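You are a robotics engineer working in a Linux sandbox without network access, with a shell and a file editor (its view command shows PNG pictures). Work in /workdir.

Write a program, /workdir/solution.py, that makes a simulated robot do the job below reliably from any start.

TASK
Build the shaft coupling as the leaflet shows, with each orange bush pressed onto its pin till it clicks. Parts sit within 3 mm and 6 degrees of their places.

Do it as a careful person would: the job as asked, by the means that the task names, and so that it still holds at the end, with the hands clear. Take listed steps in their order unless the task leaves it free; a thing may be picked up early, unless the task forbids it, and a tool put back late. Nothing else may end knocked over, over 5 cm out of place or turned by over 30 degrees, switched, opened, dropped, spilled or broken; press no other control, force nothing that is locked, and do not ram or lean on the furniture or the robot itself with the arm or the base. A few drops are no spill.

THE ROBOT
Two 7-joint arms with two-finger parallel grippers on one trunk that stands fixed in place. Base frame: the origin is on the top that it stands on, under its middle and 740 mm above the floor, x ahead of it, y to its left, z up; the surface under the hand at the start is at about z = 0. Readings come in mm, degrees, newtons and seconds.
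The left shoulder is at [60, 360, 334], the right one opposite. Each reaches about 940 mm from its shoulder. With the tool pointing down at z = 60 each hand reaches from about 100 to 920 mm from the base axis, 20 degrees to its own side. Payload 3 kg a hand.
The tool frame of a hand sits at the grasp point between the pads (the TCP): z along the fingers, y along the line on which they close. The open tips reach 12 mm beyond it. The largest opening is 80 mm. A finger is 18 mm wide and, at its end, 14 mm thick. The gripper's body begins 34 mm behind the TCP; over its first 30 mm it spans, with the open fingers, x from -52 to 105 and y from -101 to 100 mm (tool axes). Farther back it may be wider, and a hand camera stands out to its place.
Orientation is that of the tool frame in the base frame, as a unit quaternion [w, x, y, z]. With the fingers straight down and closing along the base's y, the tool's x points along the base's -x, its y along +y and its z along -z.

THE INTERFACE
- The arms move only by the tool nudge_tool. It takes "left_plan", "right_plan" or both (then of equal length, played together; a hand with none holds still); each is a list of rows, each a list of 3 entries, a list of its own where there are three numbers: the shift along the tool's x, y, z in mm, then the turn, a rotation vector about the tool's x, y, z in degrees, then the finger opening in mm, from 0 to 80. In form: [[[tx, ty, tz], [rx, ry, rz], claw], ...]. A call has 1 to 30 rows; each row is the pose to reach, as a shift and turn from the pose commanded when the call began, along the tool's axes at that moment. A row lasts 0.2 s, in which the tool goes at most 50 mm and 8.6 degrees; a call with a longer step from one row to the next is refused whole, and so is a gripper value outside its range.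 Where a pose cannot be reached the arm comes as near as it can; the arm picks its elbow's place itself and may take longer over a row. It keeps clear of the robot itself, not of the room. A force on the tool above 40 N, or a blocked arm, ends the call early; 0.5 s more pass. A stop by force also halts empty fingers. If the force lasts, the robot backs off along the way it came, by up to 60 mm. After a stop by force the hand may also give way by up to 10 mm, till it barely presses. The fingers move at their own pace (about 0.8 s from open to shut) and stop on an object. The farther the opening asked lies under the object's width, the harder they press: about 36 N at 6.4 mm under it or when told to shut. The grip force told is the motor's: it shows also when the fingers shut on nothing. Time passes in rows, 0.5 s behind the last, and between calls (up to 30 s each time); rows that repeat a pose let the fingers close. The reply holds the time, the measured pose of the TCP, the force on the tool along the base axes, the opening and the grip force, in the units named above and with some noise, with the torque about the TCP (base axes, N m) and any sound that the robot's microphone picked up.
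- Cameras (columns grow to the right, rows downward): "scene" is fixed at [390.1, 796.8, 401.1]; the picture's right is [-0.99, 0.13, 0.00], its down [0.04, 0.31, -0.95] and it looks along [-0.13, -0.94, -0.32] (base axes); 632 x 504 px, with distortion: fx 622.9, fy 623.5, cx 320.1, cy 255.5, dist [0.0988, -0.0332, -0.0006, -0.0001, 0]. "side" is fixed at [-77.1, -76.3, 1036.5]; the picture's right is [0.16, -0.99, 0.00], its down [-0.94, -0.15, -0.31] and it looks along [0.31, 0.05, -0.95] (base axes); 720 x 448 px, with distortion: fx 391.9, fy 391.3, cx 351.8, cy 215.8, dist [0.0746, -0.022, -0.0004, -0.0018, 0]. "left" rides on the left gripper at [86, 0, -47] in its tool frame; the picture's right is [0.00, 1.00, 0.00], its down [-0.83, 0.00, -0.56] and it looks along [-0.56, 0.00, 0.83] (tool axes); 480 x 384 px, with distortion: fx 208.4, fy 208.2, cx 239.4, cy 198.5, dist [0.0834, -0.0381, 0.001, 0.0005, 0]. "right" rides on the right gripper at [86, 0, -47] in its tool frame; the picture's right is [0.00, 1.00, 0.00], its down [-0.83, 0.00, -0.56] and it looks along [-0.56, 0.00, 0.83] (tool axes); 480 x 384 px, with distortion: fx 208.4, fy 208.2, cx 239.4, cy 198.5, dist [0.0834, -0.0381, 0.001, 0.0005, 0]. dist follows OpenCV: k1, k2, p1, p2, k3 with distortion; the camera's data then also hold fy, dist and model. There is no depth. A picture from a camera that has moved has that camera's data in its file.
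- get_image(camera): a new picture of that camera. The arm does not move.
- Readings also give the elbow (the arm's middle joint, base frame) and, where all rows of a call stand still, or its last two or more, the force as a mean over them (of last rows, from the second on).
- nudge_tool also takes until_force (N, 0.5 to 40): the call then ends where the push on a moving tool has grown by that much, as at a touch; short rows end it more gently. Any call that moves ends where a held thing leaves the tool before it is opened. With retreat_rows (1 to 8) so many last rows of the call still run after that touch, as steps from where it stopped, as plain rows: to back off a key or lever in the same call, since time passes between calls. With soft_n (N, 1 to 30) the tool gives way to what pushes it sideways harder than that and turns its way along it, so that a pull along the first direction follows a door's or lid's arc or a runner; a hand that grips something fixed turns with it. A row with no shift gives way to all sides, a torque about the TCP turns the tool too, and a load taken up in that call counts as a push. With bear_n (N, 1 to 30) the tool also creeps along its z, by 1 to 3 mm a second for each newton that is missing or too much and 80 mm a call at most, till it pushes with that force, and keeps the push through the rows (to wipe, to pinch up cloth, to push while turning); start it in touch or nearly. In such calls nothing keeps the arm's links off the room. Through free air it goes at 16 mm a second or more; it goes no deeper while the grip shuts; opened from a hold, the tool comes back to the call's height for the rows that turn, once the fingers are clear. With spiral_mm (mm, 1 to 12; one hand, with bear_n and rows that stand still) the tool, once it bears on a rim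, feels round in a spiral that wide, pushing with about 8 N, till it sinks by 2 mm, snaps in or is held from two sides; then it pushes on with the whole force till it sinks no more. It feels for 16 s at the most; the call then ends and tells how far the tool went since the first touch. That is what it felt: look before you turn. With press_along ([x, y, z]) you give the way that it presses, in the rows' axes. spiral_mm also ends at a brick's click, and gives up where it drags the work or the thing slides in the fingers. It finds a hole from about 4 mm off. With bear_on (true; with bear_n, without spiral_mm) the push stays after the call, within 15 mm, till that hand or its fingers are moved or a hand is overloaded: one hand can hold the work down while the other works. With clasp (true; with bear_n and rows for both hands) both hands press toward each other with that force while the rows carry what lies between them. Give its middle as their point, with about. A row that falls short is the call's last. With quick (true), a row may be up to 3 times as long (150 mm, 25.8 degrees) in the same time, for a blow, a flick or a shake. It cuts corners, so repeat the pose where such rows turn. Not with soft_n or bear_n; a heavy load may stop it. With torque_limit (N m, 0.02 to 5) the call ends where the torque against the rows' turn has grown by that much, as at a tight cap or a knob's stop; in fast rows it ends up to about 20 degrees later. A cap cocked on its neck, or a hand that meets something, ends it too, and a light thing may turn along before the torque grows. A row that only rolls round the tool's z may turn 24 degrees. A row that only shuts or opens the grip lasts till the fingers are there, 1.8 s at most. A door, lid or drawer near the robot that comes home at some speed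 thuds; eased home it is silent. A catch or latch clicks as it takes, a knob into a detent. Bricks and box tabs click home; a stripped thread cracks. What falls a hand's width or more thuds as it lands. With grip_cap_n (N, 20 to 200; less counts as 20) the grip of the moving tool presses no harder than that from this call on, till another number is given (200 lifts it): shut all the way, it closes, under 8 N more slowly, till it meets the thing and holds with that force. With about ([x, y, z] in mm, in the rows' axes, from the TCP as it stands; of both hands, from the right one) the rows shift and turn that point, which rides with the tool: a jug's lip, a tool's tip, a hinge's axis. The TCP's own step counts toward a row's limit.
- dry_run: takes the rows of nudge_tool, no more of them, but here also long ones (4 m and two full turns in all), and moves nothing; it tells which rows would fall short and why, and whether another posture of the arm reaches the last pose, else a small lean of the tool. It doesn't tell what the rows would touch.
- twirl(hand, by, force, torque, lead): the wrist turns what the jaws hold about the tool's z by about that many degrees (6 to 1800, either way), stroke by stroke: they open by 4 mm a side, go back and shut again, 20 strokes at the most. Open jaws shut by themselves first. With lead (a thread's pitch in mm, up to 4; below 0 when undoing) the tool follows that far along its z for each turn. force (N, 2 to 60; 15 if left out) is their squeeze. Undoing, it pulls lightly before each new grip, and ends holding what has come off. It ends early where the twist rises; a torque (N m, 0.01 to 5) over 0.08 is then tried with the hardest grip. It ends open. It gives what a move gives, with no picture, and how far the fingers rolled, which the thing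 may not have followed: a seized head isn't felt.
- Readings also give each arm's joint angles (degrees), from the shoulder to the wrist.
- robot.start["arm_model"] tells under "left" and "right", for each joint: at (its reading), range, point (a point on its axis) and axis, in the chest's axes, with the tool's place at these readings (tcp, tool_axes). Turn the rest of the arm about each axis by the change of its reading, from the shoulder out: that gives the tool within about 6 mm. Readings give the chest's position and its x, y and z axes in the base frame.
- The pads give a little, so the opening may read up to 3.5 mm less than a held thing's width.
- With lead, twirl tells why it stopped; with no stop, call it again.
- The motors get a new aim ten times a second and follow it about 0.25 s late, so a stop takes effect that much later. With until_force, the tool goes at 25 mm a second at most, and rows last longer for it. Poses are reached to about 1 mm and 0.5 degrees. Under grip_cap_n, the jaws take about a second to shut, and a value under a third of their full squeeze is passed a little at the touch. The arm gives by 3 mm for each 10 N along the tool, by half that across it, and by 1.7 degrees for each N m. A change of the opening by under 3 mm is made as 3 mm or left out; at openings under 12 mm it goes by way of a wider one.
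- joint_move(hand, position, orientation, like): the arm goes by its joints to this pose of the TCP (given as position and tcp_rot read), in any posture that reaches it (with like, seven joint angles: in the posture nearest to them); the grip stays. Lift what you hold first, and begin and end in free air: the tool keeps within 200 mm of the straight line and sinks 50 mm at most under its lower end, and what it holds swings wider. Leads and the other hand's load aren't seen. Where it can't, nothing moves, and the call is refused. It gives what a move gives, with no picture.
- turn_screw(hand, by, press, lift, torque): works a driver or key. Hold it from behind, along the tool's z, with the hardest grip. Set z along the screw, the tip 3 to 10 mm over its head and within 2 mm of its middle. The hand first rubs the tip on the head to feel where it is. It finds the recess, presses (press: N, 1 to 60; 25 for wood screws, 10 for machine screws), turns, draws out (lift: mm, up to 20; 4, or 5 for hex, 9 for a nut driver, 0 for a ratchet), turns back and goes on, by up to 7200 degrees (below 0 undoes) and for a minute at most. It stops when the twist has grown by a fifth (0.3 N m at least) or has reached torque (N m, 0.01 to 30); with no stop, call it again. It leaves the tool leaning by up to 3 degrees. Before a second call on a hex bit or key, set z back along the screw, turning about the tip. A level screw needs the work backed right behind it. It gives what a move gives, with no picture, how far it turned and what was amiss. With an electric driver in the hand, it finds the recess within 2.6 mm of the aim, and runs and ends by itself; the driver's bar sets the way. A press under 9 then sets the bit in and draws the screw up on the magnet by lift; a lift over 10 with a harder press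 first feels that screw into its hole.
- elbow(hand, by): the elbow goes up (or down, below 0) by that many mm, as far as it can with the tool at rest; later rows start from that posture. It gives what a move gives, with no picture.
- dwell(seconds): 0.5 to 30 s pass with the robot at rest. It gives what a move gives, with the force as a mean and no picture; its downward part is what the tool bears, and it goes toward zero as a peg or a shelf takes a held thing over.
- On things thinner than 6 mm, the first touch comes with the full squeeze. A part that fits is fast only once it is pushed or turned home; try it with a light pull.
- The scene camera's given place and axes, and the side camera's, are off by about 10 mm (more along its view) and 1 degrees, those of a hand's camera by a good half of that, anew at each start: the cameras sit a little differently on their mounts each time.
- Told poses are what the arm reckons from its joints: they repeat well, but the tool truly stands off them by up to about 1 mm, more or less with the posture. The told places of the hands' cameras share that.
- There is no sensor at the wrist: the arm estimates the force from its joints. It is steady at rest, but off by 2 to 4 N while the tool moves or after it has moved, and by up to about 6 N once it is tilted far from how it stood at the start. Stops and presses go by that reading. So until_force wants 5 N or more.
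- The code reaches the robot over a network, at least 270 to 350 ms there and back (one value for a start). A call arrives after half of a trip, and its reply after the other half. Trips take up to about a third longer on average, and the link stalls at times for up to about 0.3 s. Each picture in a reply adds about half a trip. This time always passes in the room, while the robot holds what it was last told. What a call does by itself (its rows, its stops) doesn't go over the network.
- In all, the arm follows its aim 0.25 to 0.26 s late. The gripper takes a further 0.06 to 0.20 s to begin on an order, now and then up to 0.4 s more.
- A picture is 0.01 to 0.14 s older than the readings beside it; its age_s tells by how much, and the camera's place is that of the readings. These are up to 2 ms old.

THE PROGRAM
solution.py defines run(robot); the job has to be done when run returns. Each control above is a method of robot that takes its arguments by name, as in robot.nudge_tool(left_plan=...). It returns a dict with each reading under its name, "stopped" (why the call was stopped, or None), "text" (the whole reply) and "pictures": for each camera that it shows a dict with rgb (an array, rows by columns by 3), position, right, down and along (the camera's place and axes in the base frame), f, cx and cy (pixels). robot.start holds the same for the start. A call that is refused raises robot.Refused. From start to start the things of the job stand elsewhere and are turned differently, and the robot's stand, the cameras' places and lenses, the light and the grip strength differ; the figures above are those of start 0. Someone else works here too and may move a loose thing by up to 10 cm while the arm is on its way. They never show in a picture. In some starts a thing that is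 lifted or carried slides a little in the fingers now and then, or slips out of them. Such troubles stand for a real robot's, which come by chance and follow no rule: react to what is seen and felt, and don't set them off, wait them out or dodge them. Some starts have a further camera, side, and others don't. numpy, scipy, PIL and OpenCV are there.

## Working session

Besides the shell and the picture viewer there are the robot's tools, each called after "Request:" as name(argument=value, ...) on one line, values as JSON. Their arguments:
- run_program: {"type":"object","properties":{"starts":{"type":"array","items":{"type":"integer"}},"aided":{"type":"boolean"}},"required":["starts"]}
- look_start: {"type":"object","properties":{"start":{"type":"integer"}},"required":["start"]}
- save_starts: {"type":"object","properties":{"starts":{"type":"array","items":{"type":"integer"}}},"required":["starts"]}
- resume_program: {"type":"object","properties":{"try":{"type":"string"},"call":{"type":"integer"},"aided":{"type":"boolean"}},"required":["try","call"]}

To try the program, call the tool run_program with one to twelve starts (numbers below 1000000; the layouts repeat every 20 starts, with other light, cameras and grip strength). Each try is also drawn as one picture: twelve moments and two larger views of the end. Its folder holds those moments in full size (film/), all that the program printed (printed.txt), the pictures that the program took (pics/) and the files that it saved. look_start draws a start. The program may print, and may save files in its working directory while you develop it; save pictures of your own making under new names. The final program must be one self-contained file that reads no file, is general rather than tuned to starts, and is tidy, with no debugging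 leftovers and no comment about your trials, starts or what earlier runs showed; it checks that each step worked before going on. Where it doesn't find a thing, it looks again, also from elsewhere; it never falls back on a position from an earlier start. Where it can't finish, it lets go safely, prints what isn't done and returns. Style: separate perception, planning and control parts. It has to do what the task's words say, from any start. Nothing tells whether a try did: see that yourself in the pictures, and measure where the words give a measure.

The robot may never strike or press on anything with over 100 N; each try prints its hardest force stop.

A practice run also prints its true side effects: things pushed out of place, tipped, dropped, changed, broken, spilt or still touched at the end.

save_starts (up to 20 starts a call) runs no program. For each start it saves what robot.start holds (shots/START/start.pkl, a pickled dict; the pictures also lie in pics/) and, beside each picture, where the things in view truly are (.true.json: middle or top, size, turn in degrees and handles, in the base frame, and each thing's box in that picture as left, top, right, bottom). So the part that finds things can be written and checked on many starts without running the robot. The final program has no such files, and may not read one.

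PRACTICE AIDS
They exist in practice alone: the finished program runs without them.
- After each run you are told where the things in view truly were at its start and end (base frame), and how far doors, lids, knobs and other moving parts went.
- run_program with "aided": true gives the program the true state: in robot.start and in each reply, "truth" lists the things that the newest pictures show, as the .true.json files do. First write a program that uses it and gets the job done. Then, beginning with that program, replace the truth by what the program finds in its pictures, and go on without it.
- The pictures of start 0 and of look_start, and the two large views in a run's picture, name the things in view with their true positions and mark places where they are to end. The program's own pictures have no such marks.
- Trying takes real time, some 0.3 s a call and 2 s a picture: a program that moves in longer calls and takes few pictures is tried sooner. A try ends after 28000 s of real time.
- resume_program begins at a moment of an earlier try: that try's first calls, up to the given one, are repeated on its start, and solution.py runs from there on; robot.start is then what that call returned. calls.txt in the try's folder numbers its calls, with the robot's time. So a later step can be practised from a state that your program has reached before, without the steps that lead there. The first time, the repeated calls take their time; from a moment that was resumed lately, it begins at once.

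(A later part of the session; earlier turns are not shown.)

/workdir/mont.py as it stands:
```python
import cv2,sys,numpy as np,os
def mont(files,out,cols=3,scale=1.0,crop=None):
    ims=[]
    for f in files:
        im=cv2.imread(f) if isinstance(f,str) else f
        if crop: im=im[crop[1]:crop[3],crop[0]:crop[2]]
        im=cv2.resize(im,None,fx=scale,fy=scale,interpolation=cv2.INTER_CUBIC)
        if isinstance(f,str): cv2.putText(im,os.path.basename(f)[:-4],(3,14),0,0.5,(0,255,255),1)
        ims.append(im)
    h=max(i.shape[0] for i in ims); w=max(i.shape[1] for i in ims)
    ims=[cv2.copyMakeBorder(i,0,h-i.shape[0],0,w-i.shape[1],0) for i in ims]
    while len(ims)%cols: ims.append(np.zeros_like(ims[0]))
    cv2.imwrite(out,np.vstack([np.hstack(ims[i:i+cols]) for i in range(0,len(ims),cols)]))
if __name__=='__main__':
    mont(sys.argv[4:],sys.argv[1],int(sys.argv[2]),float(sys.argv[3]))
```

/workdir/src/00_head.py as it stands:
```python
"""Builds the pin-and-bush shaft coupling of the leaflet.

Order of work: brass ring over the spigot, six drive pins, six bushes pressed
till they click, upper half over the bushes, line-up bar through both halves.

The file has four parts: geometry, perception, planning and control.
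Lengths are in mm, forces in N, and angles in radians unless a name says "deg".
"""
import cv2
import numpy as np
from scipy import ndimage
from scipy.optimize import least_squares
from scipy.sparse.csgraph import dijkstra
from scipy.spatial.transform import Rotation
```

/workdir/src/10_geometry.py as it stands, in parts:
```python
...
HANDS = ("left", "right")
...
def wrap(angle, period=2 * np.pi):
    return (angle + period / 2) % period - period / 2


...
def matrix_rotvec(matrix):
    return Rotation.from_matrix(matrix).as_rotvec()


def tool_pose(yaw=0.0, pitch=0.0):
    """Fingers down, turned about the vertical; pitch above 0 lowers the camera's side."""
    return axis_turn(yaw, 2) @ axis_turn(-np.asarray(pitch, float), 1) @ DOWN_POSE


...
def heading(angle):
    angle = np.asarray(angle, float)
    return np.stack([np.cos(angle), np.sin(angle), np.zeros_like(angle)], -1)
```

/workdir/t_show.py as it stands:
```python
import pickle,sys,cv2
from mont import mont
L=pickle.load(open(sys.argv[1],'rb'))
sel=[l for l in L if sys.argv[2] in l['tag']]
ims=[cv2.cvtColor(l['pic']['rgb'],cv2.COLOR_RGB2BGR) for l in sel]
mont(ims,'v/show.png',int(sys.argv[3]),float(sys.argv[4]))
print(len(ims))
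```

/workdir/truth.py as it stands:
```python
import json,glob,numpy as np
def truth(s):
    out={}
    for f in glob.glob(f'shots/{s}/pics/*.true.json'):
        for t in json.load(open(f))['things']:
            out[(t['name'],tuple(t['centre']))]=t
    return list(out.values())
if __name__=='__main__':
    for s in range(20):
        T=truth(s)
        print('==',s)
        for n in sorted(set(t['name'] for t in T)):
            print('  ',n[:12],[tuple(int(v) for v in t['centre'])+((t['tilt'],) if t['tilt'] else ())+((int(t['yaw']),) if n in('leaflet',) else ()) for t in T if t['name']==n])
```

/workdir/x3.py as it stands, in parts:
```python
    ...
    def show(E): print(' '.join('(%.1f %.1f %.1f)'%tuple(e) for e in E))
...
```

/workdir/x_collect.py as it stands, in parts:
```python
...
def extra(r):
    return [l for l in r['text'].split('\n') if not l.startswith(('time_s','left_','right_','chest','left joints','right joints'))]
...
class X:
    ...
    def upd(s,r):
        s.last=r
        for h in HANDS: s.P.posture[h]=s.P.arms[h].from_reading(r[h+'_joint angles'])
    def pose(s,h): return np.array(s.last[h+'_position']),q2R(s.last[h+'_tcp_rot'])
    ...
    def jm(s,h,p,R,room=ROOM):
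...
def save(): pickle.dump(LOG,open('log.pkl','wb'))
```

Request:
run_program(starts=[2,3,9,10,12,13], aided=true)

```text
start 2: the program ran to its end; ended at 77 s after 45 calls; force stops 0; side effects: none; picture: runs/010_start2/film.png
truly, at the start (base frame, mm): brass distance ring middle [270.0, -186.0, 4.0], turned -40.0 degrees; drive pin middle [432.0, 42.0, 20.0], turned -162.0 degrees; drive pin middle [450.0, -112.0, 20.0], turned -83.0 degrees; drive pin middle [260.0, 259.0, 20.0], turned -43.0 degrees; drive pin middle [122.0, -63.0, 20.0], turned 145.0 degrees; drive pin middle [354.0, 40.0, 20.0], turned 144.0 degrees; drive pin middle [368.0, 228.0, 20.0], turned -173.0 degrees; upper coupling half middle [202.0, -448.0, 22.0], turned 105.0 degrees; line-up bar middle [541.0, 217.0, 47.0], turned 91.0 degrees; orange bush middle [183.0, -64.0, 9.0], turned 177.0 degrees; orange bush middle [391.0, -338.0, 9.0], turned 105.0 degrees; orange bush middle [473.0, -394.0, 9.0], turned -133.0 degrees; orange bush middle [409.0, -129.0, 9.0], turned 33.0 degrees; orange bush middle [191.0, -326.0, 9.0], turned -61.0 degrees; orange bush middle [459.0, -268.0, 9.0], turned 0.0 degrees; leaflet middle [641.0, -182.0, 133.0], turned -89.0 degrees
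truly, at the end (base frame, mm): brass distance ring middle [270.0, -186.0, 4.0], turned -40.0 degrees; drive pin middle [432.0, 42.0, 20.0], turned -162.0 degrees; drive pin middle [450.0, -112.0, 20.0], turned -83.0 degrees; drive pin middle [260.0, 259.0, 20.0], turned -43.0 degrees; drive pin middle [122.0, -63.0, 20.0], turned 145.0 degrees; drive pin middle [354.0, 40.0, 20.0], turned 144.0 degrees; drive pin middle [368.0, 228.0, 20.0], turned -173.0 degrees; upper coupling half middle [202.0, -448.0, 22.0], turned 105.0 degrees; line-up bar middle [541.0, 217.0, 47.0], turned 91.0 degrees; orange bush middle [183.0, -64.0, 9.0], turned 177.0 degrees; orange bush middle [391.0, -338.0, 9.0], turned 105.0 degrees; orange bush middle [473.0, -394.0, 9.0], turned -133.0 degrees; orange bush middle [409.0, -129.0, 9.0], turned 33.0 degrees; orange bush middle [191.0, -326.0, 9.0], turned -61.0 degrees; orange bush middle [459.0, -268.0, 9.0], turned 0.0 degrees; yellow tray middle [295.0, 900.0, 13.0], turned -93.0 degrees

start 3: the program ran to its end; ended at 78 s after 45 calls; force stops 0; side effects: none; picture: runs/010_start3/film.png
truly, at the start (base frame, mm): brass distance ring middle [315.0, 192.0, 4.0], turned -107.0 degrees; drive pin middle [214.0, 370.0, 20.0], turned 46.0 degrees; drive pin middle [275.0, 380.0, 20.0], turned 168.0 degrees; drive pin middle [220.0, -126.0, 20.0], turned 70.0 degrees; drive pin middle [138.0, 194.0, 20.0], turned -157.0 degrees; drive pin middle [87.0, 36.0, 20.0], turned 61.0 degrees; drive pin middle [371.0, 37.0, 20.0], turned 112.0 degrees; upper coupling half middle [356.0, -305.0, 22.0], turned 144.0 degrees; line-up bar middle [501.0, 304.0, 47.0], turned -70.0 degrees; orange bush middle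 [178.0, -106.0, 9.0], turned -86.0 degrees; orange bush middle [130.0, -26.0, 9.0], turned 164.0 degrees; orange bush middle [158.0, 112.0, 9.0], turned -38.0 degrees; orange bush middle [113.0, 151.0, 9.0], turned -15.0 degrees; orange bush middle [231.0, 90.0, 9.0], turned -71.0 degrees; orange bush middle [165.0, -330.0, 9.0], turned 143.0 degrees; leaflet middle [507.0, 4.0, 133.0], turned -90.0 degrees
truly, at the end (base frame, mm): brass distance ring middle [315.0, 192.0, 4.0], turned -107.0 degrees; drive pin middle [214.0, 370.0, 20.0], turned 46.0 degrees; drive pin middle [275.0, 380.0, 20.0], turned 168.0 degrees; drive pin middle [220.0, -126.0, 20.0], turned 70.0 degrees; drive pin middle [138.0, 194.0, 20.0], turned -157.0 degrees; drive pin middle [87.0, 36.0, 20.0], turned 61.0 degrees; drive pin middle [371.0, 37.0, 20.0], turned 112.0 degrees; upper coupling half middle [356.0, -305.0, 22.0], turned 144.0 degrees; line-up bar middle [501.0, 304.0, 47.0], turned -70.0 degrees; orange bush middle [178.0, -106.0, 9.0], turned -86.0 degrees; orange bush middle [130.0, -26.0, 9.0], turned 164.0 degrees; orange bush middle [158.0, 112.0, 9.0], turned -38.0 degrees; orange bush middle [113.0, 151.0, 9.0], turned -15.0 degrees; orange bush middle [231.0, 90.0, 9.0], turned -71.0 degrees; orange bush middle [165.0, -330.0, 9.0], turned 143.0 degrees

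start 9: the program ran to its end; ended at 81 s after 45 calls; force stops 0; side effects: none; picture: runs/010_start9/film.png
truly, at the start (base frame, mm): brass distance ring middle [245.0, 105.0, 4.0], turned 119.0 degrees; drive pin middle [212.0, 52.0, 20.0], turned 100.0 degrees; drive pin middle [364.0, 207.0, 20.0], turned 87.0 degrees; drive pin middle [355.0, 80.0, 20.0], turned -104.0 degrees; drive pin middle [482.0, 125.0, 20.0], turned -140.0 degrees; drive pin middle [481.0, 254.0, 20.0], turned 74.0 degrees; drive pin middle [473.0, 180.0, 20.0], turned -7.0 degrees; upper coupling half middle [180.0, -75.0, 22.0], turned 75.0 degrees; line-up bar middle [145.0, 30.0, 47.0], turned -55.0 degrees; orange bush middle [325.0, -166.0, 9.0], turned -78.0 degrees; orange bush middle [228.0, -280.0, 9.0], turned -122.0 degrees; orange bush middle [438.0, -316.0, 9.0], turned -39.0 degrees; orange bush middle [400.0, -120.0, 9.0], turned 80.0 degrees; orange bush middle [376.0, -189.0, 9.0], turned -18.0 degrees; orange bush middle [462.0, 2.0, 9.0], turned 62.0 degrees; leaflet middle [644.0, -103.0, 133.0], turned -87.0 degrees
truly, at the end (base frame, mm): brass distance ring middle [245.0, 105.0, 4.0], turned 119.0 degrees; drive pin middle [212.0, 52.0, 20.0], turned 100.0 degrees; drive pin middle [364.0, 207.0, 20.0], turned 87.0 degrees; drive pin middle [355.0, 80.0, 20.0], turned -104.0 degrees; drive pin middle [482.0, 125.0, 20.0], turned -140.0 degrees; drive pin middle [481.0, 254.0, 20.0], turned 74.0 degrees; drive pin middle [473.0, 180.0, 20.0], turned -7.0 degrees; upper coupling half middle [180.0, -75.0, 22.0], turned 75.0 degrees; line-up bar middle [145.0, 30.0, 47.0], turned -55.0 degrees; orange bush middle [325.0,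 -166.0, 9.0], turned -78.0 degrees; orange bush middle [228.0, -280.0, 9.0], turned -122.0 degrees; orange bush middle [438.0, -316.0, 9.0], turned -39.0 degrees; orange bush middle [400.0, -120.0, 9.0], turned 80.0 degrees; orange bush middle [376.0, -189.0, 9.0], turned -18.0 degrees; orange bush middle [462.0, 2.0, 9.0], turned 62.0 degrees; yellow tray middle [295.0, 950.0, 13.0], turned -93.0 degrees

start 10: the program ran to its end; ended at 77 s after 44 calls; force stops 0; side effects: none; picture: runs/010_start10/film.png
truly, at the start (base frame, mm): brass distance ring middle [448.0, 203.0, 4.0], turned -14.0 degrees; drive pin middle [430.0, -164.0, 20.0], turned -56.0 degrees; drive pin middle [312.0, -281.0, 20.0], turned -27.0 degrees; drive pin middle [218.0, -216.0, 20.0], turned -111.0 degrees; drive pin middle [242.0, 77.0, 20.0], turned -134.0 degrees; drive pin middle [199.0, -75.0, 20.0], turned -26.0 degrees; drive pin middle [356.0, 159.0, 20.0], turned 40.0 degrees; upper coupling half middle [365.0, -375.0, 22.0], turned 17.0 degrees; line-up bar middle [552.0, 71.0, 47.0], turned 130.0 degrees; orange bush middle [231.0, -122.0, 9.0], turned -119.0 degrees; orange bush middle [323.0, -80.0, 9.0], turned -113.0 degrees; orange bush middle [340.0, -480.0, 9.0], turned 20.0 degrees; orange bush middle [165.0, -171.0, 9.0], turned -148.0 degrees; orange bush middle [118.0, -238.0, 9.0], turned 76.0 degrees; orange bush middle [185.0, -492.0, 9.0], turned -51.0 degrees; leaflet middle [556.0, -228.0, 133.0], turned -90.0 degrees
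truly, at the end (base frame, mm): brass distance ring middle [448.0, 203.0, 4.0], turned -14.0 degrees; drive pin middle [430.0, -164.0, 20.0], turned -56.0 degrees; drive pin middle [312.0, -281.0, 20.0], turned -27.0 degrees; drive pin middle [218.0, -216.0, 20.0], turned -111.0 degrees; drive pin middle [242.0, 77.0, 20.0], turned -134.0 degrees; drive pin middle [199.0, -75.0, 20.0], turned -26.0 degrees; drive pin middle [356.0, 159.0, 20.0], turned 40.0 degrees; upper coupling half middle [365.0, -375.0, 22.0], turned 17.0 degrees; line-up bar middle [552.0, 71.0, 47.0], turned 130.0 degrees; orange bush middle [231.0, -122.0, 9.0], turned -119.0 degrees; orange bush middle [323.0, -80.0, 9.0], turned -113.0 degrees; orange bush middle [340.0, -480.0, 9.0], turned 20.0 degrees; orange bush middle [165.0, -171.0, 9.0], turned -148.0 degrees; orange bush middle [118.0, -238.0, 9.0], turned 76.0 degrees; orange bush middle [185.0, -492.0, 9.0], turned -51.0 degrees

start 12: the program ran to its end; ended at 83 s after 46 calls; force stops 0; side effects: none; picture: runs/010_start12/film.png
truly, at the start (base frame, mm): brass distance ring middle [491.0, -7.0, 4.0], turned -70.0 degrees; drive pin middle [486.0, 69.0, 20.0], turned 68.0 degrees; drive pin middle [364.0, 28.0, 20.0], turned 126.0 degrees; drive pin middle [428.0, -206.0, 20.0], turned -85.0 degrees; drive pin middle [418.0, 294.0, 20.0], turned 63.0 degrees; drive pin middle [236.0, 10.0, 20.0], turned 130.0 degrees; drive pin middle [323.0, 4.0, 20.0], turned 12.0 degrees; upper coupling half middle [327.0, -420.0, 22.0], turned -71.0 degrees; line-up bar middle [562.0, 194.0, 47.0], turned 157.0 degrees; orange bush middle [316.0, -323.0, 9.0], turned 23.0 degrees; orange bush middle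 [495.0, -81.0, 9.0], turned -81.0 degrees; orange bush middle [452.0, -137.0, 9.0], turned -179.0 degrees; orange bush middle [398.0, -325.0, 9.0], turned 81.0 degrees; orange bush middle [393.0, -270.0, 9.0], turned -141.0 degrees; orange bush middle [390.0, -215.0, 9.0], turned 171.0 degrees; leaflet middle [637.0, -119.0, 133.0], turned -92.0 degrees
truly, at the end (base frame, mm): brass distance ring middle [491.0, -7.0, 4.0], turned -70.0 degrees; drive pin middle [486.0, 69.0, 20.0], turned 68.0 degrees; drive pin middle [364.0, 28.0, 20.0], turned 126.0 degrees; drive pin middle [428.0, -206.0, 20.0], turned -85.0 degrees; drive pin middle [418.0, 294.0, 20.0], turned 63.0 degrees; drive pin middle [236.0, 10.0, 20.0], turned 130.0 degrees; drive pin middle [323.0, 4.0, 20.0], turned 12.0 degrees; upper coupling half middle [327.0, -420.0, 22.0], turned -71.0 degrees; line-up bar middle [562.0, 194.0, 47.0], turned 157.0 degrees; orange bush middle [316.0, -323.0, 9.0], turned 23.0 degrees; orange bush middle [495.0, -81.0, 9.0], turned -81.0 degrees; orange bush middle [452.0, -137.0, 9.0], turned -179.0 degrees; orange bush middle [398.0, -325.0, 9.0], turned 81.0 degrees; orange bush middle [393.0, -270.0, 9.0], turned -141.0 degrees; orange bush middle [390.0, -215.0, 9.0], turned 171.0 degrees

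start 13: the program ran to its end; ended at 82 s after 45 calls; force stops 0; side effects: none; picture: runs/010_start13/film.png
truly, at the start (base frame, mm): brass distance ring middle [235.0, 147.0, 4.0], turned 173.0 degrees; drive pin middle [293.0, 120.0, 20.0], turned -175.0 degrees; drive pin middle [500.0, 186.0, 20.0], turned -119.0 degrees; drive pin middle [159.0, -47.0, 20.0], turned 62.0 degrees; drive pin middle [244.0, 83.0, 20.0], turned -137.0 degrees; drive pin middle [178.0, 189.0, 20.0], turned -82.0 degrees; drive pin middle [432.0, 190.0, 20.0], turned -149.0 degrees; upper coupling half middle [331.0, -347.0, 22.0], turned 29.0 degrees; line-up bar middle [101.0, 39.0, 47.0], turned -16.0 degrees; orange bush middle [417.0, -69.0, 9.0], turned -162.0 degrees; orange bush middle [153.0, -224.0, 9.0], turned -5.0 degrees; orange bush middle [254.0, -112.0, 9.0], turned -116.0 degrees; orange bush middle [334.0, -105.0, 9.0], turned 63.0 degrees; orange bush middle [195.0, -92.0, 9.0], turned 60.0 degrees; orange bush middle [316.0, -195.0, 9.0], turned 112.0 degrees; leaflet middle [649.0, -34.0, 133.0], turned -92.0 degrees
truly, at the end (base frame, mm): brass distance ring middle [235.0, 147.0, 4.0], turned 173.0 degrees; drive pin middle [293.0, 120.0, 20.0], turned -175.0 degrees; drive pin middle [500.0, 186.0, 20.0], turned -119.0 degrees; drive pin middle [159.0, -47.0, 20.0], turned 62.0 degrees; drive pin middle [244.0, 83.0, 20.0], turned -137.0 degrees; drive pin middle [178.0, 189.0, 20.0], turned -82.0 degrees; drive pin middle [432.0, 190.0, 20.0], turned -149.0 degrees; upper coupling half middle [331.0, -347.0, 22.0], turned 29.0 degrees; line-up bar middle [101.0, 39.0, 47.0], turned -16.0 degrees; orange bush middle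 [417.0, -69.0, 9.0], turned -162.0 degrees; orange bush middle [153.0, -224.0, 9.0], turned -5.0 degrees; orange bush middle [254.0, -112.0, 9.0], turned -116.0 degrees; orange bush middle [334.0, -105.0, 9.0], turned 63.0 degrees; orange bush middle [195.0, -92.0, 9.0], turned 60.0 degrees; orange bush middle [316.0, -195.0, 9.0], turned 112.0 degrees
```

```bash
cd /workdir; ls runs; python t_show.py runs/010_start12/log.pkl '' 5 0.6
```

```text
002_start0
003_start0
004_start0
005_start0
006_start1
007_start10
007_start12
007_start13
007_start15
007_start18
007_start2
007_start3
007_start5
007_start6
007_start9
008_start18
009_start5
010_start10
010_start12
010_start13
010_start2
010_start3
010_start9
18
```

View /workdir/v/show.png

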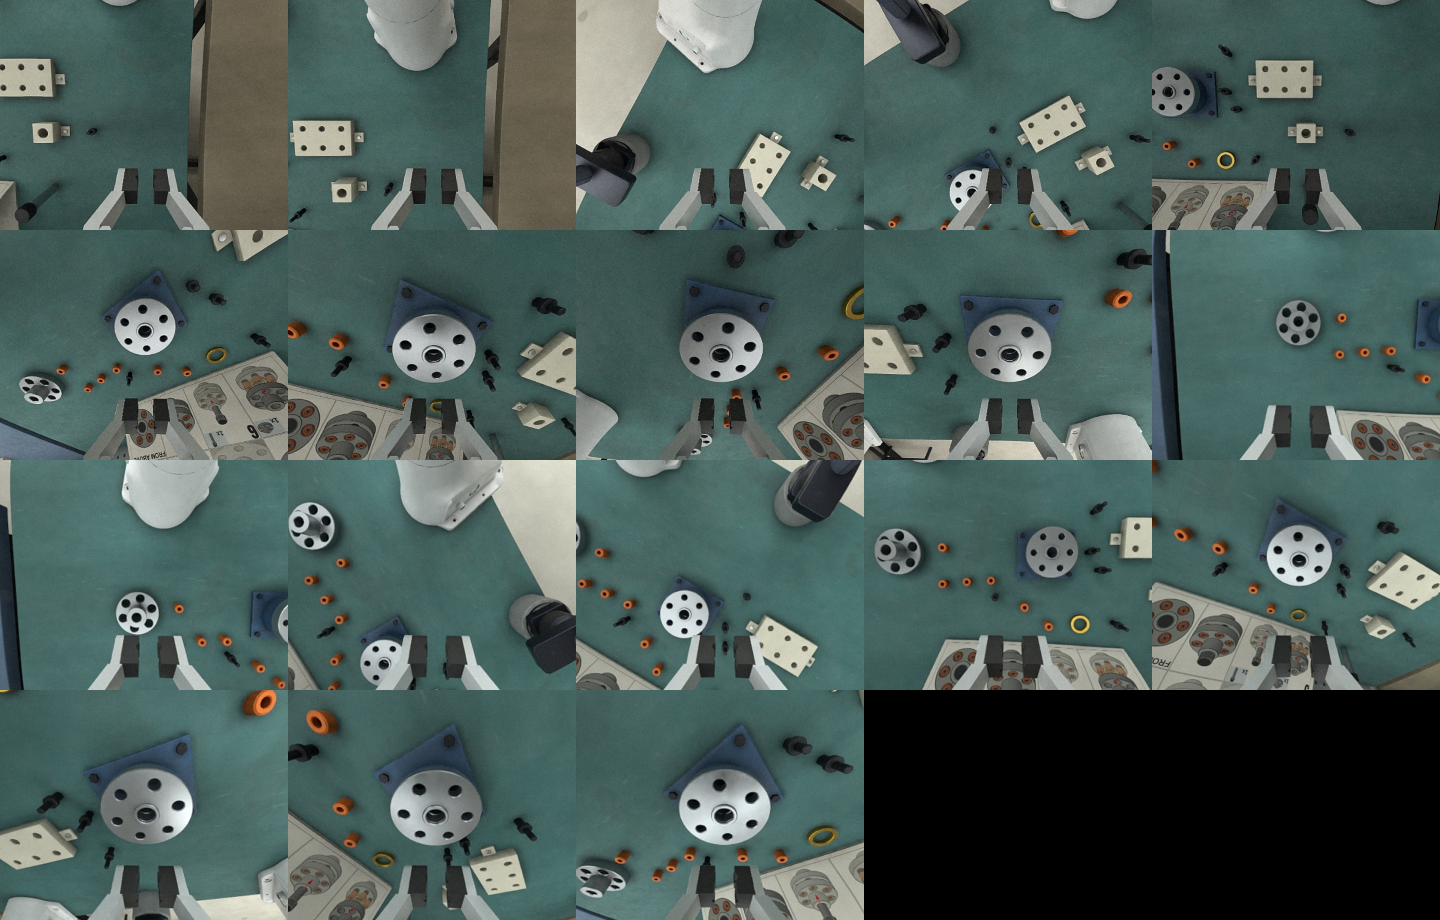

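```bash
cd /workdir; cat > x5.py <<'E'
def run(robot):
    x=X(robot); rad=np.radians
    import builtins; pr=builtins.print; builtins.print=lambda *a,**k: pr(*a,**k) if not (len(a)>1 and str(a[1]) in ('jm','go')) else None
    for h in HANDS:
        p,R=x.pose(h); x.go(h,[min(p[0],520),p[1],max(p[2],345)],w=30,hold=2)
    x.jm('left',[260,640,330],tool_pose(rad(55)))
    h='right'; x.jm(h,[330,-120,200],tool_pose(0))
    S={'p':x.pose(h)[0].round(),'R':tool_pose(0),'w':30}
    def go(p=None,yaw=None,w=None,step=45,hold=0,say='',**kw):
        p0,R0=S['p'],S['R']; p=p0 if p is None else np.array(p,float); R=R0 if yaw is None else tool_pose(rad(yaw)); w=S['w'] if w is None else w
        d=R0.T@(p-p0); rv=np.degrees(matrix_rotvec(R0.T@R)); n=int(max(1,np.ceil(np.linalg.norm(d)/step),np.ceil(np.linalg.norm(rv)/8)))
        rows=[[list(map(float,d*k/n)),list(map(float,rv*k/n)),float(w)] for k in range(1,n+1)]; rows+=[rows[-1]]*hold
        r=robot.nudge_tool(right_plan=rows,**kw); x.upd(r); S.update(p=p,R=R,w=w)
        if r['stopped'] or kw: S['p']=x.pose(h)[0]
        if say or r['stopped']: pr(say,r['right_position'],'F',r['right_wrist_force'],'w',r['right_width'],r['right_gripper_force'],r['stopped'] or '',extra(r))
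        return r
    def shot(tag,name=None):
        r=x.shot(h,tag)
        if name: pr('  ',tag,[(t['centre'],t['tilt']) for t in r['truth'] if t['name'].startswith(name) and np.hypot(*(np.array(t['centre'][:2])-S['p'][:2]))<25])
    def pick(name,xy,z,w,yaw=0,top=135):
        go([*xy,top],yaw,w,hold=1); shot('hover '+name); go([*xy,z],step=25,hold=1); shot('at '+name); go(w=0,hold=4,say='grip '+name); shot('shut '+name); go([*xy,top],step=25,hold=1,say='up'); shot('up '+name,name)
    def down(xy,z0,z1,name,yaw,step,w,top=135):
        go([*xy,top],yaw,hold=1); go([*xy,z0],step=25,hold=1,say='over'); shot('over '+name,name); z=z0
        while z>z1:
            z-=step; r=go([*xy,z],step=1.5,hold=3,say='  dn')
            if r['right_wrist_force'][2]>(28 if name=='orange' else 9) or r['stopped']: break
        shot('in '+name,name); go(w=w,hold=4,say='open'); go([*xy,top],step=25,hold=1); shot('done '+name,name)
    C=np.array([280,-40.])
    pick('brass',(381,-46),14,60); down(C,72,62,'brass',0,2,52)
    for xy,a in (((437,-115),-30),((373,46),30)):
        pick('drive',xy,37,26); down(C+34.5*heading(rad(a))[:2],93,64,'drive',a,4,16)
    for xy,a in (((363,-240),-30),((440,3),30)):
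        pick('orange',xy,20,36); down(C+34.5*heading(rad(a))[:2],95,68,'orange',a-90*np.sign(a),2.5,26)
    r=x.shot(h,'x'); U=[t for t in robot.start['truth'] if t['name'].startswith('upper')][0]; pr(U)
    pick('upper',(410,-331),42,62,0,190); down(C,120,96,'upper',wrap(-90-U['yaw'],60),4,55,190)
    pick('line',(328,99),90,50,0,215); down(C,198,100,'line',0,12,45,215)
    save(); builtins.print=pr
E
cat src/00_head.py src/10_geometry.py src/3[0-3]*.py x_collect.py x5.py > solution.py; python -c "
from truth import truth
for t in truth(0): print({k:v for k,v in t.items() if k!='box'})" | sort | awk '!s[$2 $3]++'
```

```text
{'name': 'brass distance ring', 'centre': [381.0, -46.0, 4.0], 'size': [42.0, 42.0, 8.0], 'yaw': -140.0, 'tilt': 0, 'foot_top_z': [0.0, 8.0]}
{'name': 'drive pin', 'centre': [151.0, -27.0, 20.0], 'size': [17.0, 17.0, 40.0], 'yaw': -126.0, 'tilt': 0, 'foot_top_z': [0.0, 40.0]}
{'name': 'leaflet', 'centre': [589.0, -35.0, 133.0], 'size': [420.0, 193.0, 265.0], 'yaw': -95.0, 'tilt': 0, 'foot_top_z': [0.0, 265.0]}
{'name': 'line-up bar', 'centre': [328.0, 99.0, 47.0], 'size': [30.0, 30.0, 93.0], 'yaw': 53.0, 'tilt': 0, 'foot_top_z': [0.0, 93.0]}
{'name': 'orange bush', 'centre': [105.0, -228.0, 9.0], 'size': [19.0, 19.0, 18.0], 'yaw': -23.0, 'tilt': 0, 'foot_top_z': [0.0, 18.0]}
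{'name': 'upper coupling half', 'centre': [410.0, -331.0, 22.0], 'size': [100.0, 100.0, 44.0], 'yaw': 99.0, 'tilt': 0, 'foot_top_z': [0.0, 44.0]}
```

Request:
run_program(starts=[20], aided=true)

```text
start 20: the program ran to its end; ended at 229 s after 149 calls; force stops 1, the hardest at 43 N; side effects: none; picture: runs/011_start20/film.png
truly, at the start (base frame, mm): brass distance ring middle [381.0, -46.0, 4.0], turned -140.0 degrees; drive pin middle [361.0, 282.0, 24.0], turned -99.0 degrees; drive pin middle [408.0, 149.0, 20.0], turned 140.0 degrees; drive pin middle [151.0, -27.0, 20.0], turned -126.0 degrees; drive pin middle [437.0, -115.0, 20.0], turned 49.0 degrees; drive pin middle [373.0, 46.0, 20.0], turned -40.0 degrees; drive pin middle [173.0, 252.0, 20.0], turned -97.0 degrees; upper coupling half middle [410.0, -331.0, 22.0], turned 99.0 degrees; line-up bar middle [328.0, 99.0, 47.0], turned 53.0 degrees; orange bush middle [105.0, -228.0, 9.0], turned -23.0 degrees; orange bush middle [363.0, -240.0, 9.0], turned 167.0 degrees; orange bush middle [276.0, -246.0, 9.0], turned -78.0 degrees; orange bush middle [440.0, 3.0, 9.0], turned -106.0 degrees; orange bush middle [178.0, -278.0, 9.0], turned -89.0 degrees; orange bush middle [233.0, -184.0, 9.0], turned 179.0 degrees; leaflet middle [589.0, -35.0, 133.0], turned -95.0 degrees
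truly, at the end (base frame, mm): brass distance ring middle [281.0, -40.0, 54.0], turned -142.0 degrees; drive pin middle [361.0, 282.0, 24.0], turned -99.0 degrees; drive pin middle [408.0, 149.0, 20.0], turned 140.0 degrees; drive pin middle [151.0, -27.0, 20.0], turned -126.0 degrees; drive pin middle [310.0, -59.0, 55.0], turned 20.0 degrees; drive pin middle [312.0, -24.0, 55.0], turned -13.0 degrees; drive pin middle [173.0, 252.0, 20.0], turned -97.0 degrees; upper coupling half middle [275.0, -38.0, 90.0], turned 95.0 degrees; line-up bar middle [90.0, -64.0, 13.0], turned 94.0 degrees; orange bush middle [105.0, -228.0, 9.0], turned -23.0 degrees; orange bush middle [310.0, -59.0, 66.0], turned -136.0 degrees; orange bush middle [276.0, -246.0, 9.0], turned -78.0 degrees; orange bush middle [311.0, -17.0, 78.0], turned -179.0 degrees; orange bush middle [178.0, -278.0, 9.0], turned -89.0 degrees; orange bush middle [233.0, -184.0, 9.0], turned 179.0 degrees; lower coupling half middle [281.0, -40.0, 31.0], turned -92.0 degrees
0.9, -1.2, -0.2] w 25.9 0.1  []
   done orange [([310.0, -59.0, 66.0], 0)]
grip orange [440.9, 2.6, 19.8] F [-0.7, -1.3, 0.3] w 17.8 30.2  []
up [441.1, 3.4, 135.2] F [-0.9, -0.8, -2.0] w 17.8 30.1  []
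   up orange [([440.0, 3.0, 124.0], 0)]
over [311.0, -22.4, 95.0] F [-1.3, -1.5, 0.8] w 17.8 30.2  []
   over orange [([311.0, -21.0, 84.0], 0)]
  dn [311.1, -22.3, 94.6] F [-2.2, -2.3, 6.2] w 17.8 30.2  []
  dn [311.2, -22.1, 94.6] F [-3.3, -3.9, 12.1] w 17.8 30.0  []
  dn [310.7, -21.7, 94.3] F [-4.2, -2.2, 17.1] w 17.8 30.6  []
  dn [310.7, -20.7, 92.8] F [-7.1, -1.7, 19.6] w 17.8 29.9  []
  dn [310.0, -20.5, 90.9] F [-6.8, -0.5, 23.3] w 17.8 30.4  []
  dn [310.2, -20.2, 90.3] F [-8.8, -1.3, 27.9] w 18.1 30.2  []
  dn [310.0, -20.5, 86.8] F [-8.4, -2.2, 24.6] w 18.1 29.8  []
  dn [310.2, -20.6, 86.2] F [-9.9, -1.7, 28.7] w 18.1 29.8  []
   in orange [([310.0, -20.0, 81.0], 31)]
open [310.1, -20.6, 85.8] F [-0.1, -1.4, 0.2] w 25.9 0.1  []
   done orange [([309.0, -19.0, 79.0], 34)]
{'name': 'upper coupling half', 'centre': [410.0, -331.0, 22.0], 'size': [100.0, 100.0, 44.0], 'yaw': 99.0, 'tilt': 0, 'foot_top_z': [0.0, 44.0]}
grip upper [411.1, -330.8, 41.6] F [-0.1, -0.6, 0.3] w 41.4 29.6  []
up [410.8, -331.4, 189.8] F [-0.4, -1.2, -5.3] w 41.1 30.0  []
   up upper [([409.0, -332.0, 170.0], 0)]
over [281.1, -38.6, 122.4] F [-2.5, 2.5, 4.2] w 41.4 30.3  []
   over upper [([281.0, -39.0, 104.0], 5)]
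  dn [280.9, -37.4, 119.6] F [-4.7, 1.6, 9.1] w 41.4 29.4  []
   in upper [([281.0, -37.0, 101.0], 7)]
open [280.8, -37.2, 119.7] F [-0.2, -0.9, 1.3] w 55.1 0.0  []
   done upper [([275.0, -38.0, 90.0], 23)]
grip line [329.0, 99.1, 90.1] F [-1.1, -0.2, 0.3] w 29.6 30.1  []
up [329.4, 98.3, 215.2] F [-0.2, -0.6, -4.6] w 29.6 30.2  []
   up line [([328.0, 99.0, 172.0], 0)]
over [282.5, -38.7, 208.9] F [-3.0, -3.2, 23.2] w 29.6 30.2  []
   over line [([281.0, -39.0, 164.0], 1)]
  dn [283.1, -37.9, 204.5] F [-0.4, -1.3, -0.7] w 29.6 29.8 stopped in row 9 (right hand): the force on the tool passed its limit at 43 N (the readings are from after the stop); the commanded pose is now the measured one ['stops so far: 1, the hardest at 43 N', 'stopped in row 9 (right hand): the force on the tool passed its limit at 43 N (the readings are from after the stop); the commanded pose is now the measured one']
   in line [([281.0, -39.0, 164.0], 1)]
open [283.0, -37.9, 204.4] F [-0.2, -0.8, -1.0] w 44.8 0.2  ['heard: thud', 'stops so far: 1, the hardest at 43 N']
   done line []
```

```bash
cd /workdir; head -60 runs/011_start20/printed.txt | cut -c1-150; python - <<'E'
import pickle,cv2
from mont import mont
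L=pickle.load(open('runs/011_start20/log.pkl','rb'))
ims=[]
for l in L:
    if l['tag'].split()[0] in('over','in','done') and not l['tag'].endswith('line'):
        im=cv2.cvtColor(l['pic']['rgb'],cv2.COLOR_RGB2BGR)[120:340,110:370].copy(); cv2.putText(im,l['tag'],(3,12),0,0.45,(0,255,255),1); ims.append(im)
mont(ims,'v/show.png',6,1.0)
E
```

```text
grip brass [382.2, -45.9, 13.9] F [-0.5, -0.4, 0.6] w 40.7 30.2  []
up [381.7, -46.6, 134.8] F [-1.1, -1.9, -2.2] w 40.7 29.4  []
   up brass [([381.0, -47.0, 125.0], 0)]
over [280.6, -40.3, 72.0] F [-0.2, -0.2, 0.8] w 40.7 29.8  []
   over brass [([280.0, -41.0, 62.0], 0)]
  dn [280.8, -40.4, 70.2] F [0.4, -0.6, 1.1] w 40.7 30.3  []
  dn [280.8, -40.2, 68.6] F [0.7, -1.3, 0.8] w 40.7 30.1  []
  dn [281.0, -40.2, 65.8] F [0.3, -1.4, -0.1] w 40.7 30.2  []
  dn [281.1, -40.1, 64.1] F [-0.3, -0.5, 0.0] w 40.7 29.5  []
  dn [281.4, -39.8, 64.0] F [-0.8, -1.1, 5.0] w 40.7 30.0  []
   in brass [([280.0, -40.0, 54.0], 0)]
open [281.5, -39.8, 63.9] F [0.0, -0.5, -0.2] w 51.8 0.0  []
   done brass [([280.0, -40.0, 54.0], 0)]
grip drive [438.2, -115.0, 37.4] F [0.2, -1.5, 0.7] w 7.0 29.6  []
up [437.8, -114.5, 135.3] F [-0.4, -1.1, -0.8] w 7.0 29.9  []
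   up drive [([437.0, -115.0, 118.0], 0)]
over [311.0, -57.3, 93.0] F [-1.1, -1.1, -0.6] w 7.0 29.7  []
   over drive [([310.0, -57.0, 76.0], 0)]
  dn [311.1, -57.5, 88.9] F [-0.8, -0.7, -0.7] w 7.0 29.4  []
  dn [311.1, -57.2, 85.3] F [-0.6, -2.0, 2.1] w 7.0 29.9  []
  dn [311.1, -57.4, 81.0] F [-1.5, -1.5, 0.8] w 7.0 30.1  []
  dn [310.9, -57.3, 76.8] F [-0.5, -0.8, 0.3] w 7.0 30.3  []
  dn [311.1, -57.5, 73.4] F [-0.7, -0.2, 0.7] w 7.0 30.1  []
  dn [311.2, -57.5, 73.4] F [-3.8, -3.7, 13.0] w 7.0 30.7  []
   in drive [([311.0, -57.0, 55.0], 0)]
open [311.1, -57.5, 73.4] F [-0.6, -0.4, -0.6] w 16.3 0.0  []
   done drive [([310.0, -57.0, 55.0], 0)]
grip drive [373.9, 46.1, 36.6] F [-1.0, -1.7, -0.2] w 7.0 29.8  []
up [373.5, 45.9, 135.1] F [0.6, -1.1, -2.2] w 7.0 30.3  []
   up drive [([372.0, 46.0, 118.0], 0)]
over [310.2, -23.2, 92.9] F [-0.4, 0.0, -0.4] w 7.0 30.0  []
   over drive [([309.0, -25.0, 76.0], 0)]
  dn [310.5, -22.6, 88.8] F [-1.0, -0.9, 0.1] w 7.0 30.2  []
  dn [311.0, -22.0, 85.7] F [0.4, -0.5, 1.5] w 7.0 30.4  []
  dn [310.9, -22.5, 81.1] F [-0.4, -0.5, 0.2] w 7.0 30.0  []
  dn [310.8, -22.4, 76.7] F [-0.4, -0.9, 0.2] w 7.0 30.3  []
  dn [310.8, -22.4, 72.6] F [-0.8, -0.2, -0.2] w 7.0 29.6  []
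  dn [311.3, -22.2, 71.6] F [-1.5, -1.6, 5.4] w 7.0 29.7  []
  dn [311.3, -22.2, 71.5] F [-3.2, -3.0, 16.1] w 7.0 30.2  []
   in drive [([310.0, -24.0, 55.0], 0)]
open [311.4, -22.2, 71.4] F [-1.0, -1.2, 0.2] w 16.3 0.1  []
   done drive [([310.0, -24.0, 55.0], 0)]
grip orange [364.1, -240.6, 19.9] F [-0.4, -1.4, 0.6] w 17.8 29.7  []
up [363.3, -240.2, 135.1] F [-0.3, -1.1, -1.2] w 17.8 30.4  []
   up orange [([362.0, -241.0, 124.0], 0)]
over [310.9, -56.9, 95.1] F [-0.8, -0.9, 1.2] w 17.8 30.5  []
   over orange [([311.0, -59.0, 84.0], 0)]
  dn [310.8, -56.8, 93.3] F [-2.1, -0.1, 2.7] w 17.8 29.8  []
  dn [310.7, -56.6, 93.1] F [-3.7, -2.4, 10.0] w 17.8 30.3  []
  dn [310.3, -57.0, 87.6] F [-0.1, -0.7, 1.3] w 17.8 30.6  []
  dn [310.6, -57.0, 85.2] F [-0.6, -1.0, 0.8] w 17.8 30.4  []
  dn [310.8, -57.0, 82.5] F [-0.8, -1.1, 1.3] w 17.8 30.2  []
  dn [310.8, -56.8, 79.7] F [-1.6, -1.0, 1.2] w 17.8 30.0  []
  dn [310.9, -56.6, 77.9] F [-1.2, -0.3, 3.4] w 17.8 29.7  []
  dn [311.0, -56.2, 77.7] F [-2.9, -2.0, 10.7] w 17.8 30.2  []
  dn [310.6, -56.6, 76.7] F [-3.4, -0.9, 13.9] w 17.8 30.1  ['heard: snap']
  dn [310.7, -56.5, 76.3] F [-8.0, -4.3, 23.4] w 17.8 29.9  []
  dn [310.6, -56.3, 74.6] F [-7.1, -3.5, 22.4] w 17.8 30.4  []
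   in orange [([310.0, -59.0, 66.0], 0)]
open [310.6, -56.4, 74.6] F [-0.9, -1.2, -0.2] w 25.9 0.1  []
```

View /workdir/v/show.png

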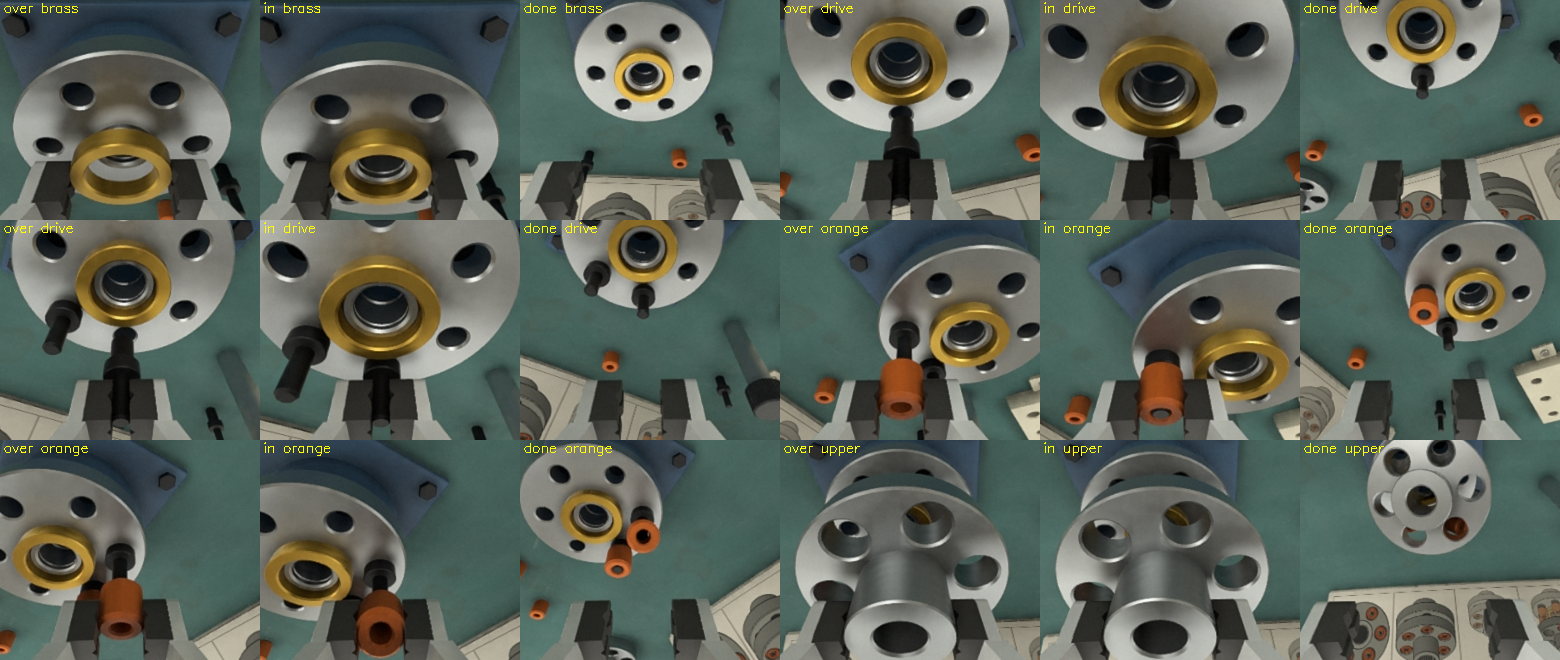

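```bash
cd /workdir
cat > t_crop.py <<'E'
import pickle,sys,glob
for f in ('00_head','10_geometry'): exec(open(f'src/{f}.py').read())
from mont import mont
def proj(p,P):
    R=np.stack([p['right'],p['down'],p['along']],1);c=(np.array(P)-p['position'])@R; x=c[0]/c[2]; y=c[1]/c[2]; k1,k2=p['dist'][:2]; r2=x*x+y*y; d=1+k1*r2+k2*r2*r2
    return np.array([p['f']*x*d+p['cx'],p['fy']*y*d+p['cy']])
rng=np.random.default_rng(0); ims=[]
for name,n in (('drive',2),('line',2),('orange',1),('brass',1),('upper',1)):
  for k in range(n):
    for f in sorted(glob.glob('runs/0[01][089]_*/log.pkl')):
        L=pickle.load(open(f,'rb')); c=[]
        for l in L:
            for t in l['truth']:
                if t['name'].startswith(name):
                    u=proj(l['pic'],t['centre']).astype(int); 
                    if 45<u[0]<435 and 45<u[1]<290: c.append(l['pic']['rgb'][u[1]-45:u[1]+45,u[0]-45:u[0]+45,::-1])
        ims.append(c[rng.integers(len(c))].copy() if c else np.zeros((90,90,3),np.uint8))
mont(ims,'v/show.png',8,2.0)
E
python t_crop.py
```

```text
(no output)
```

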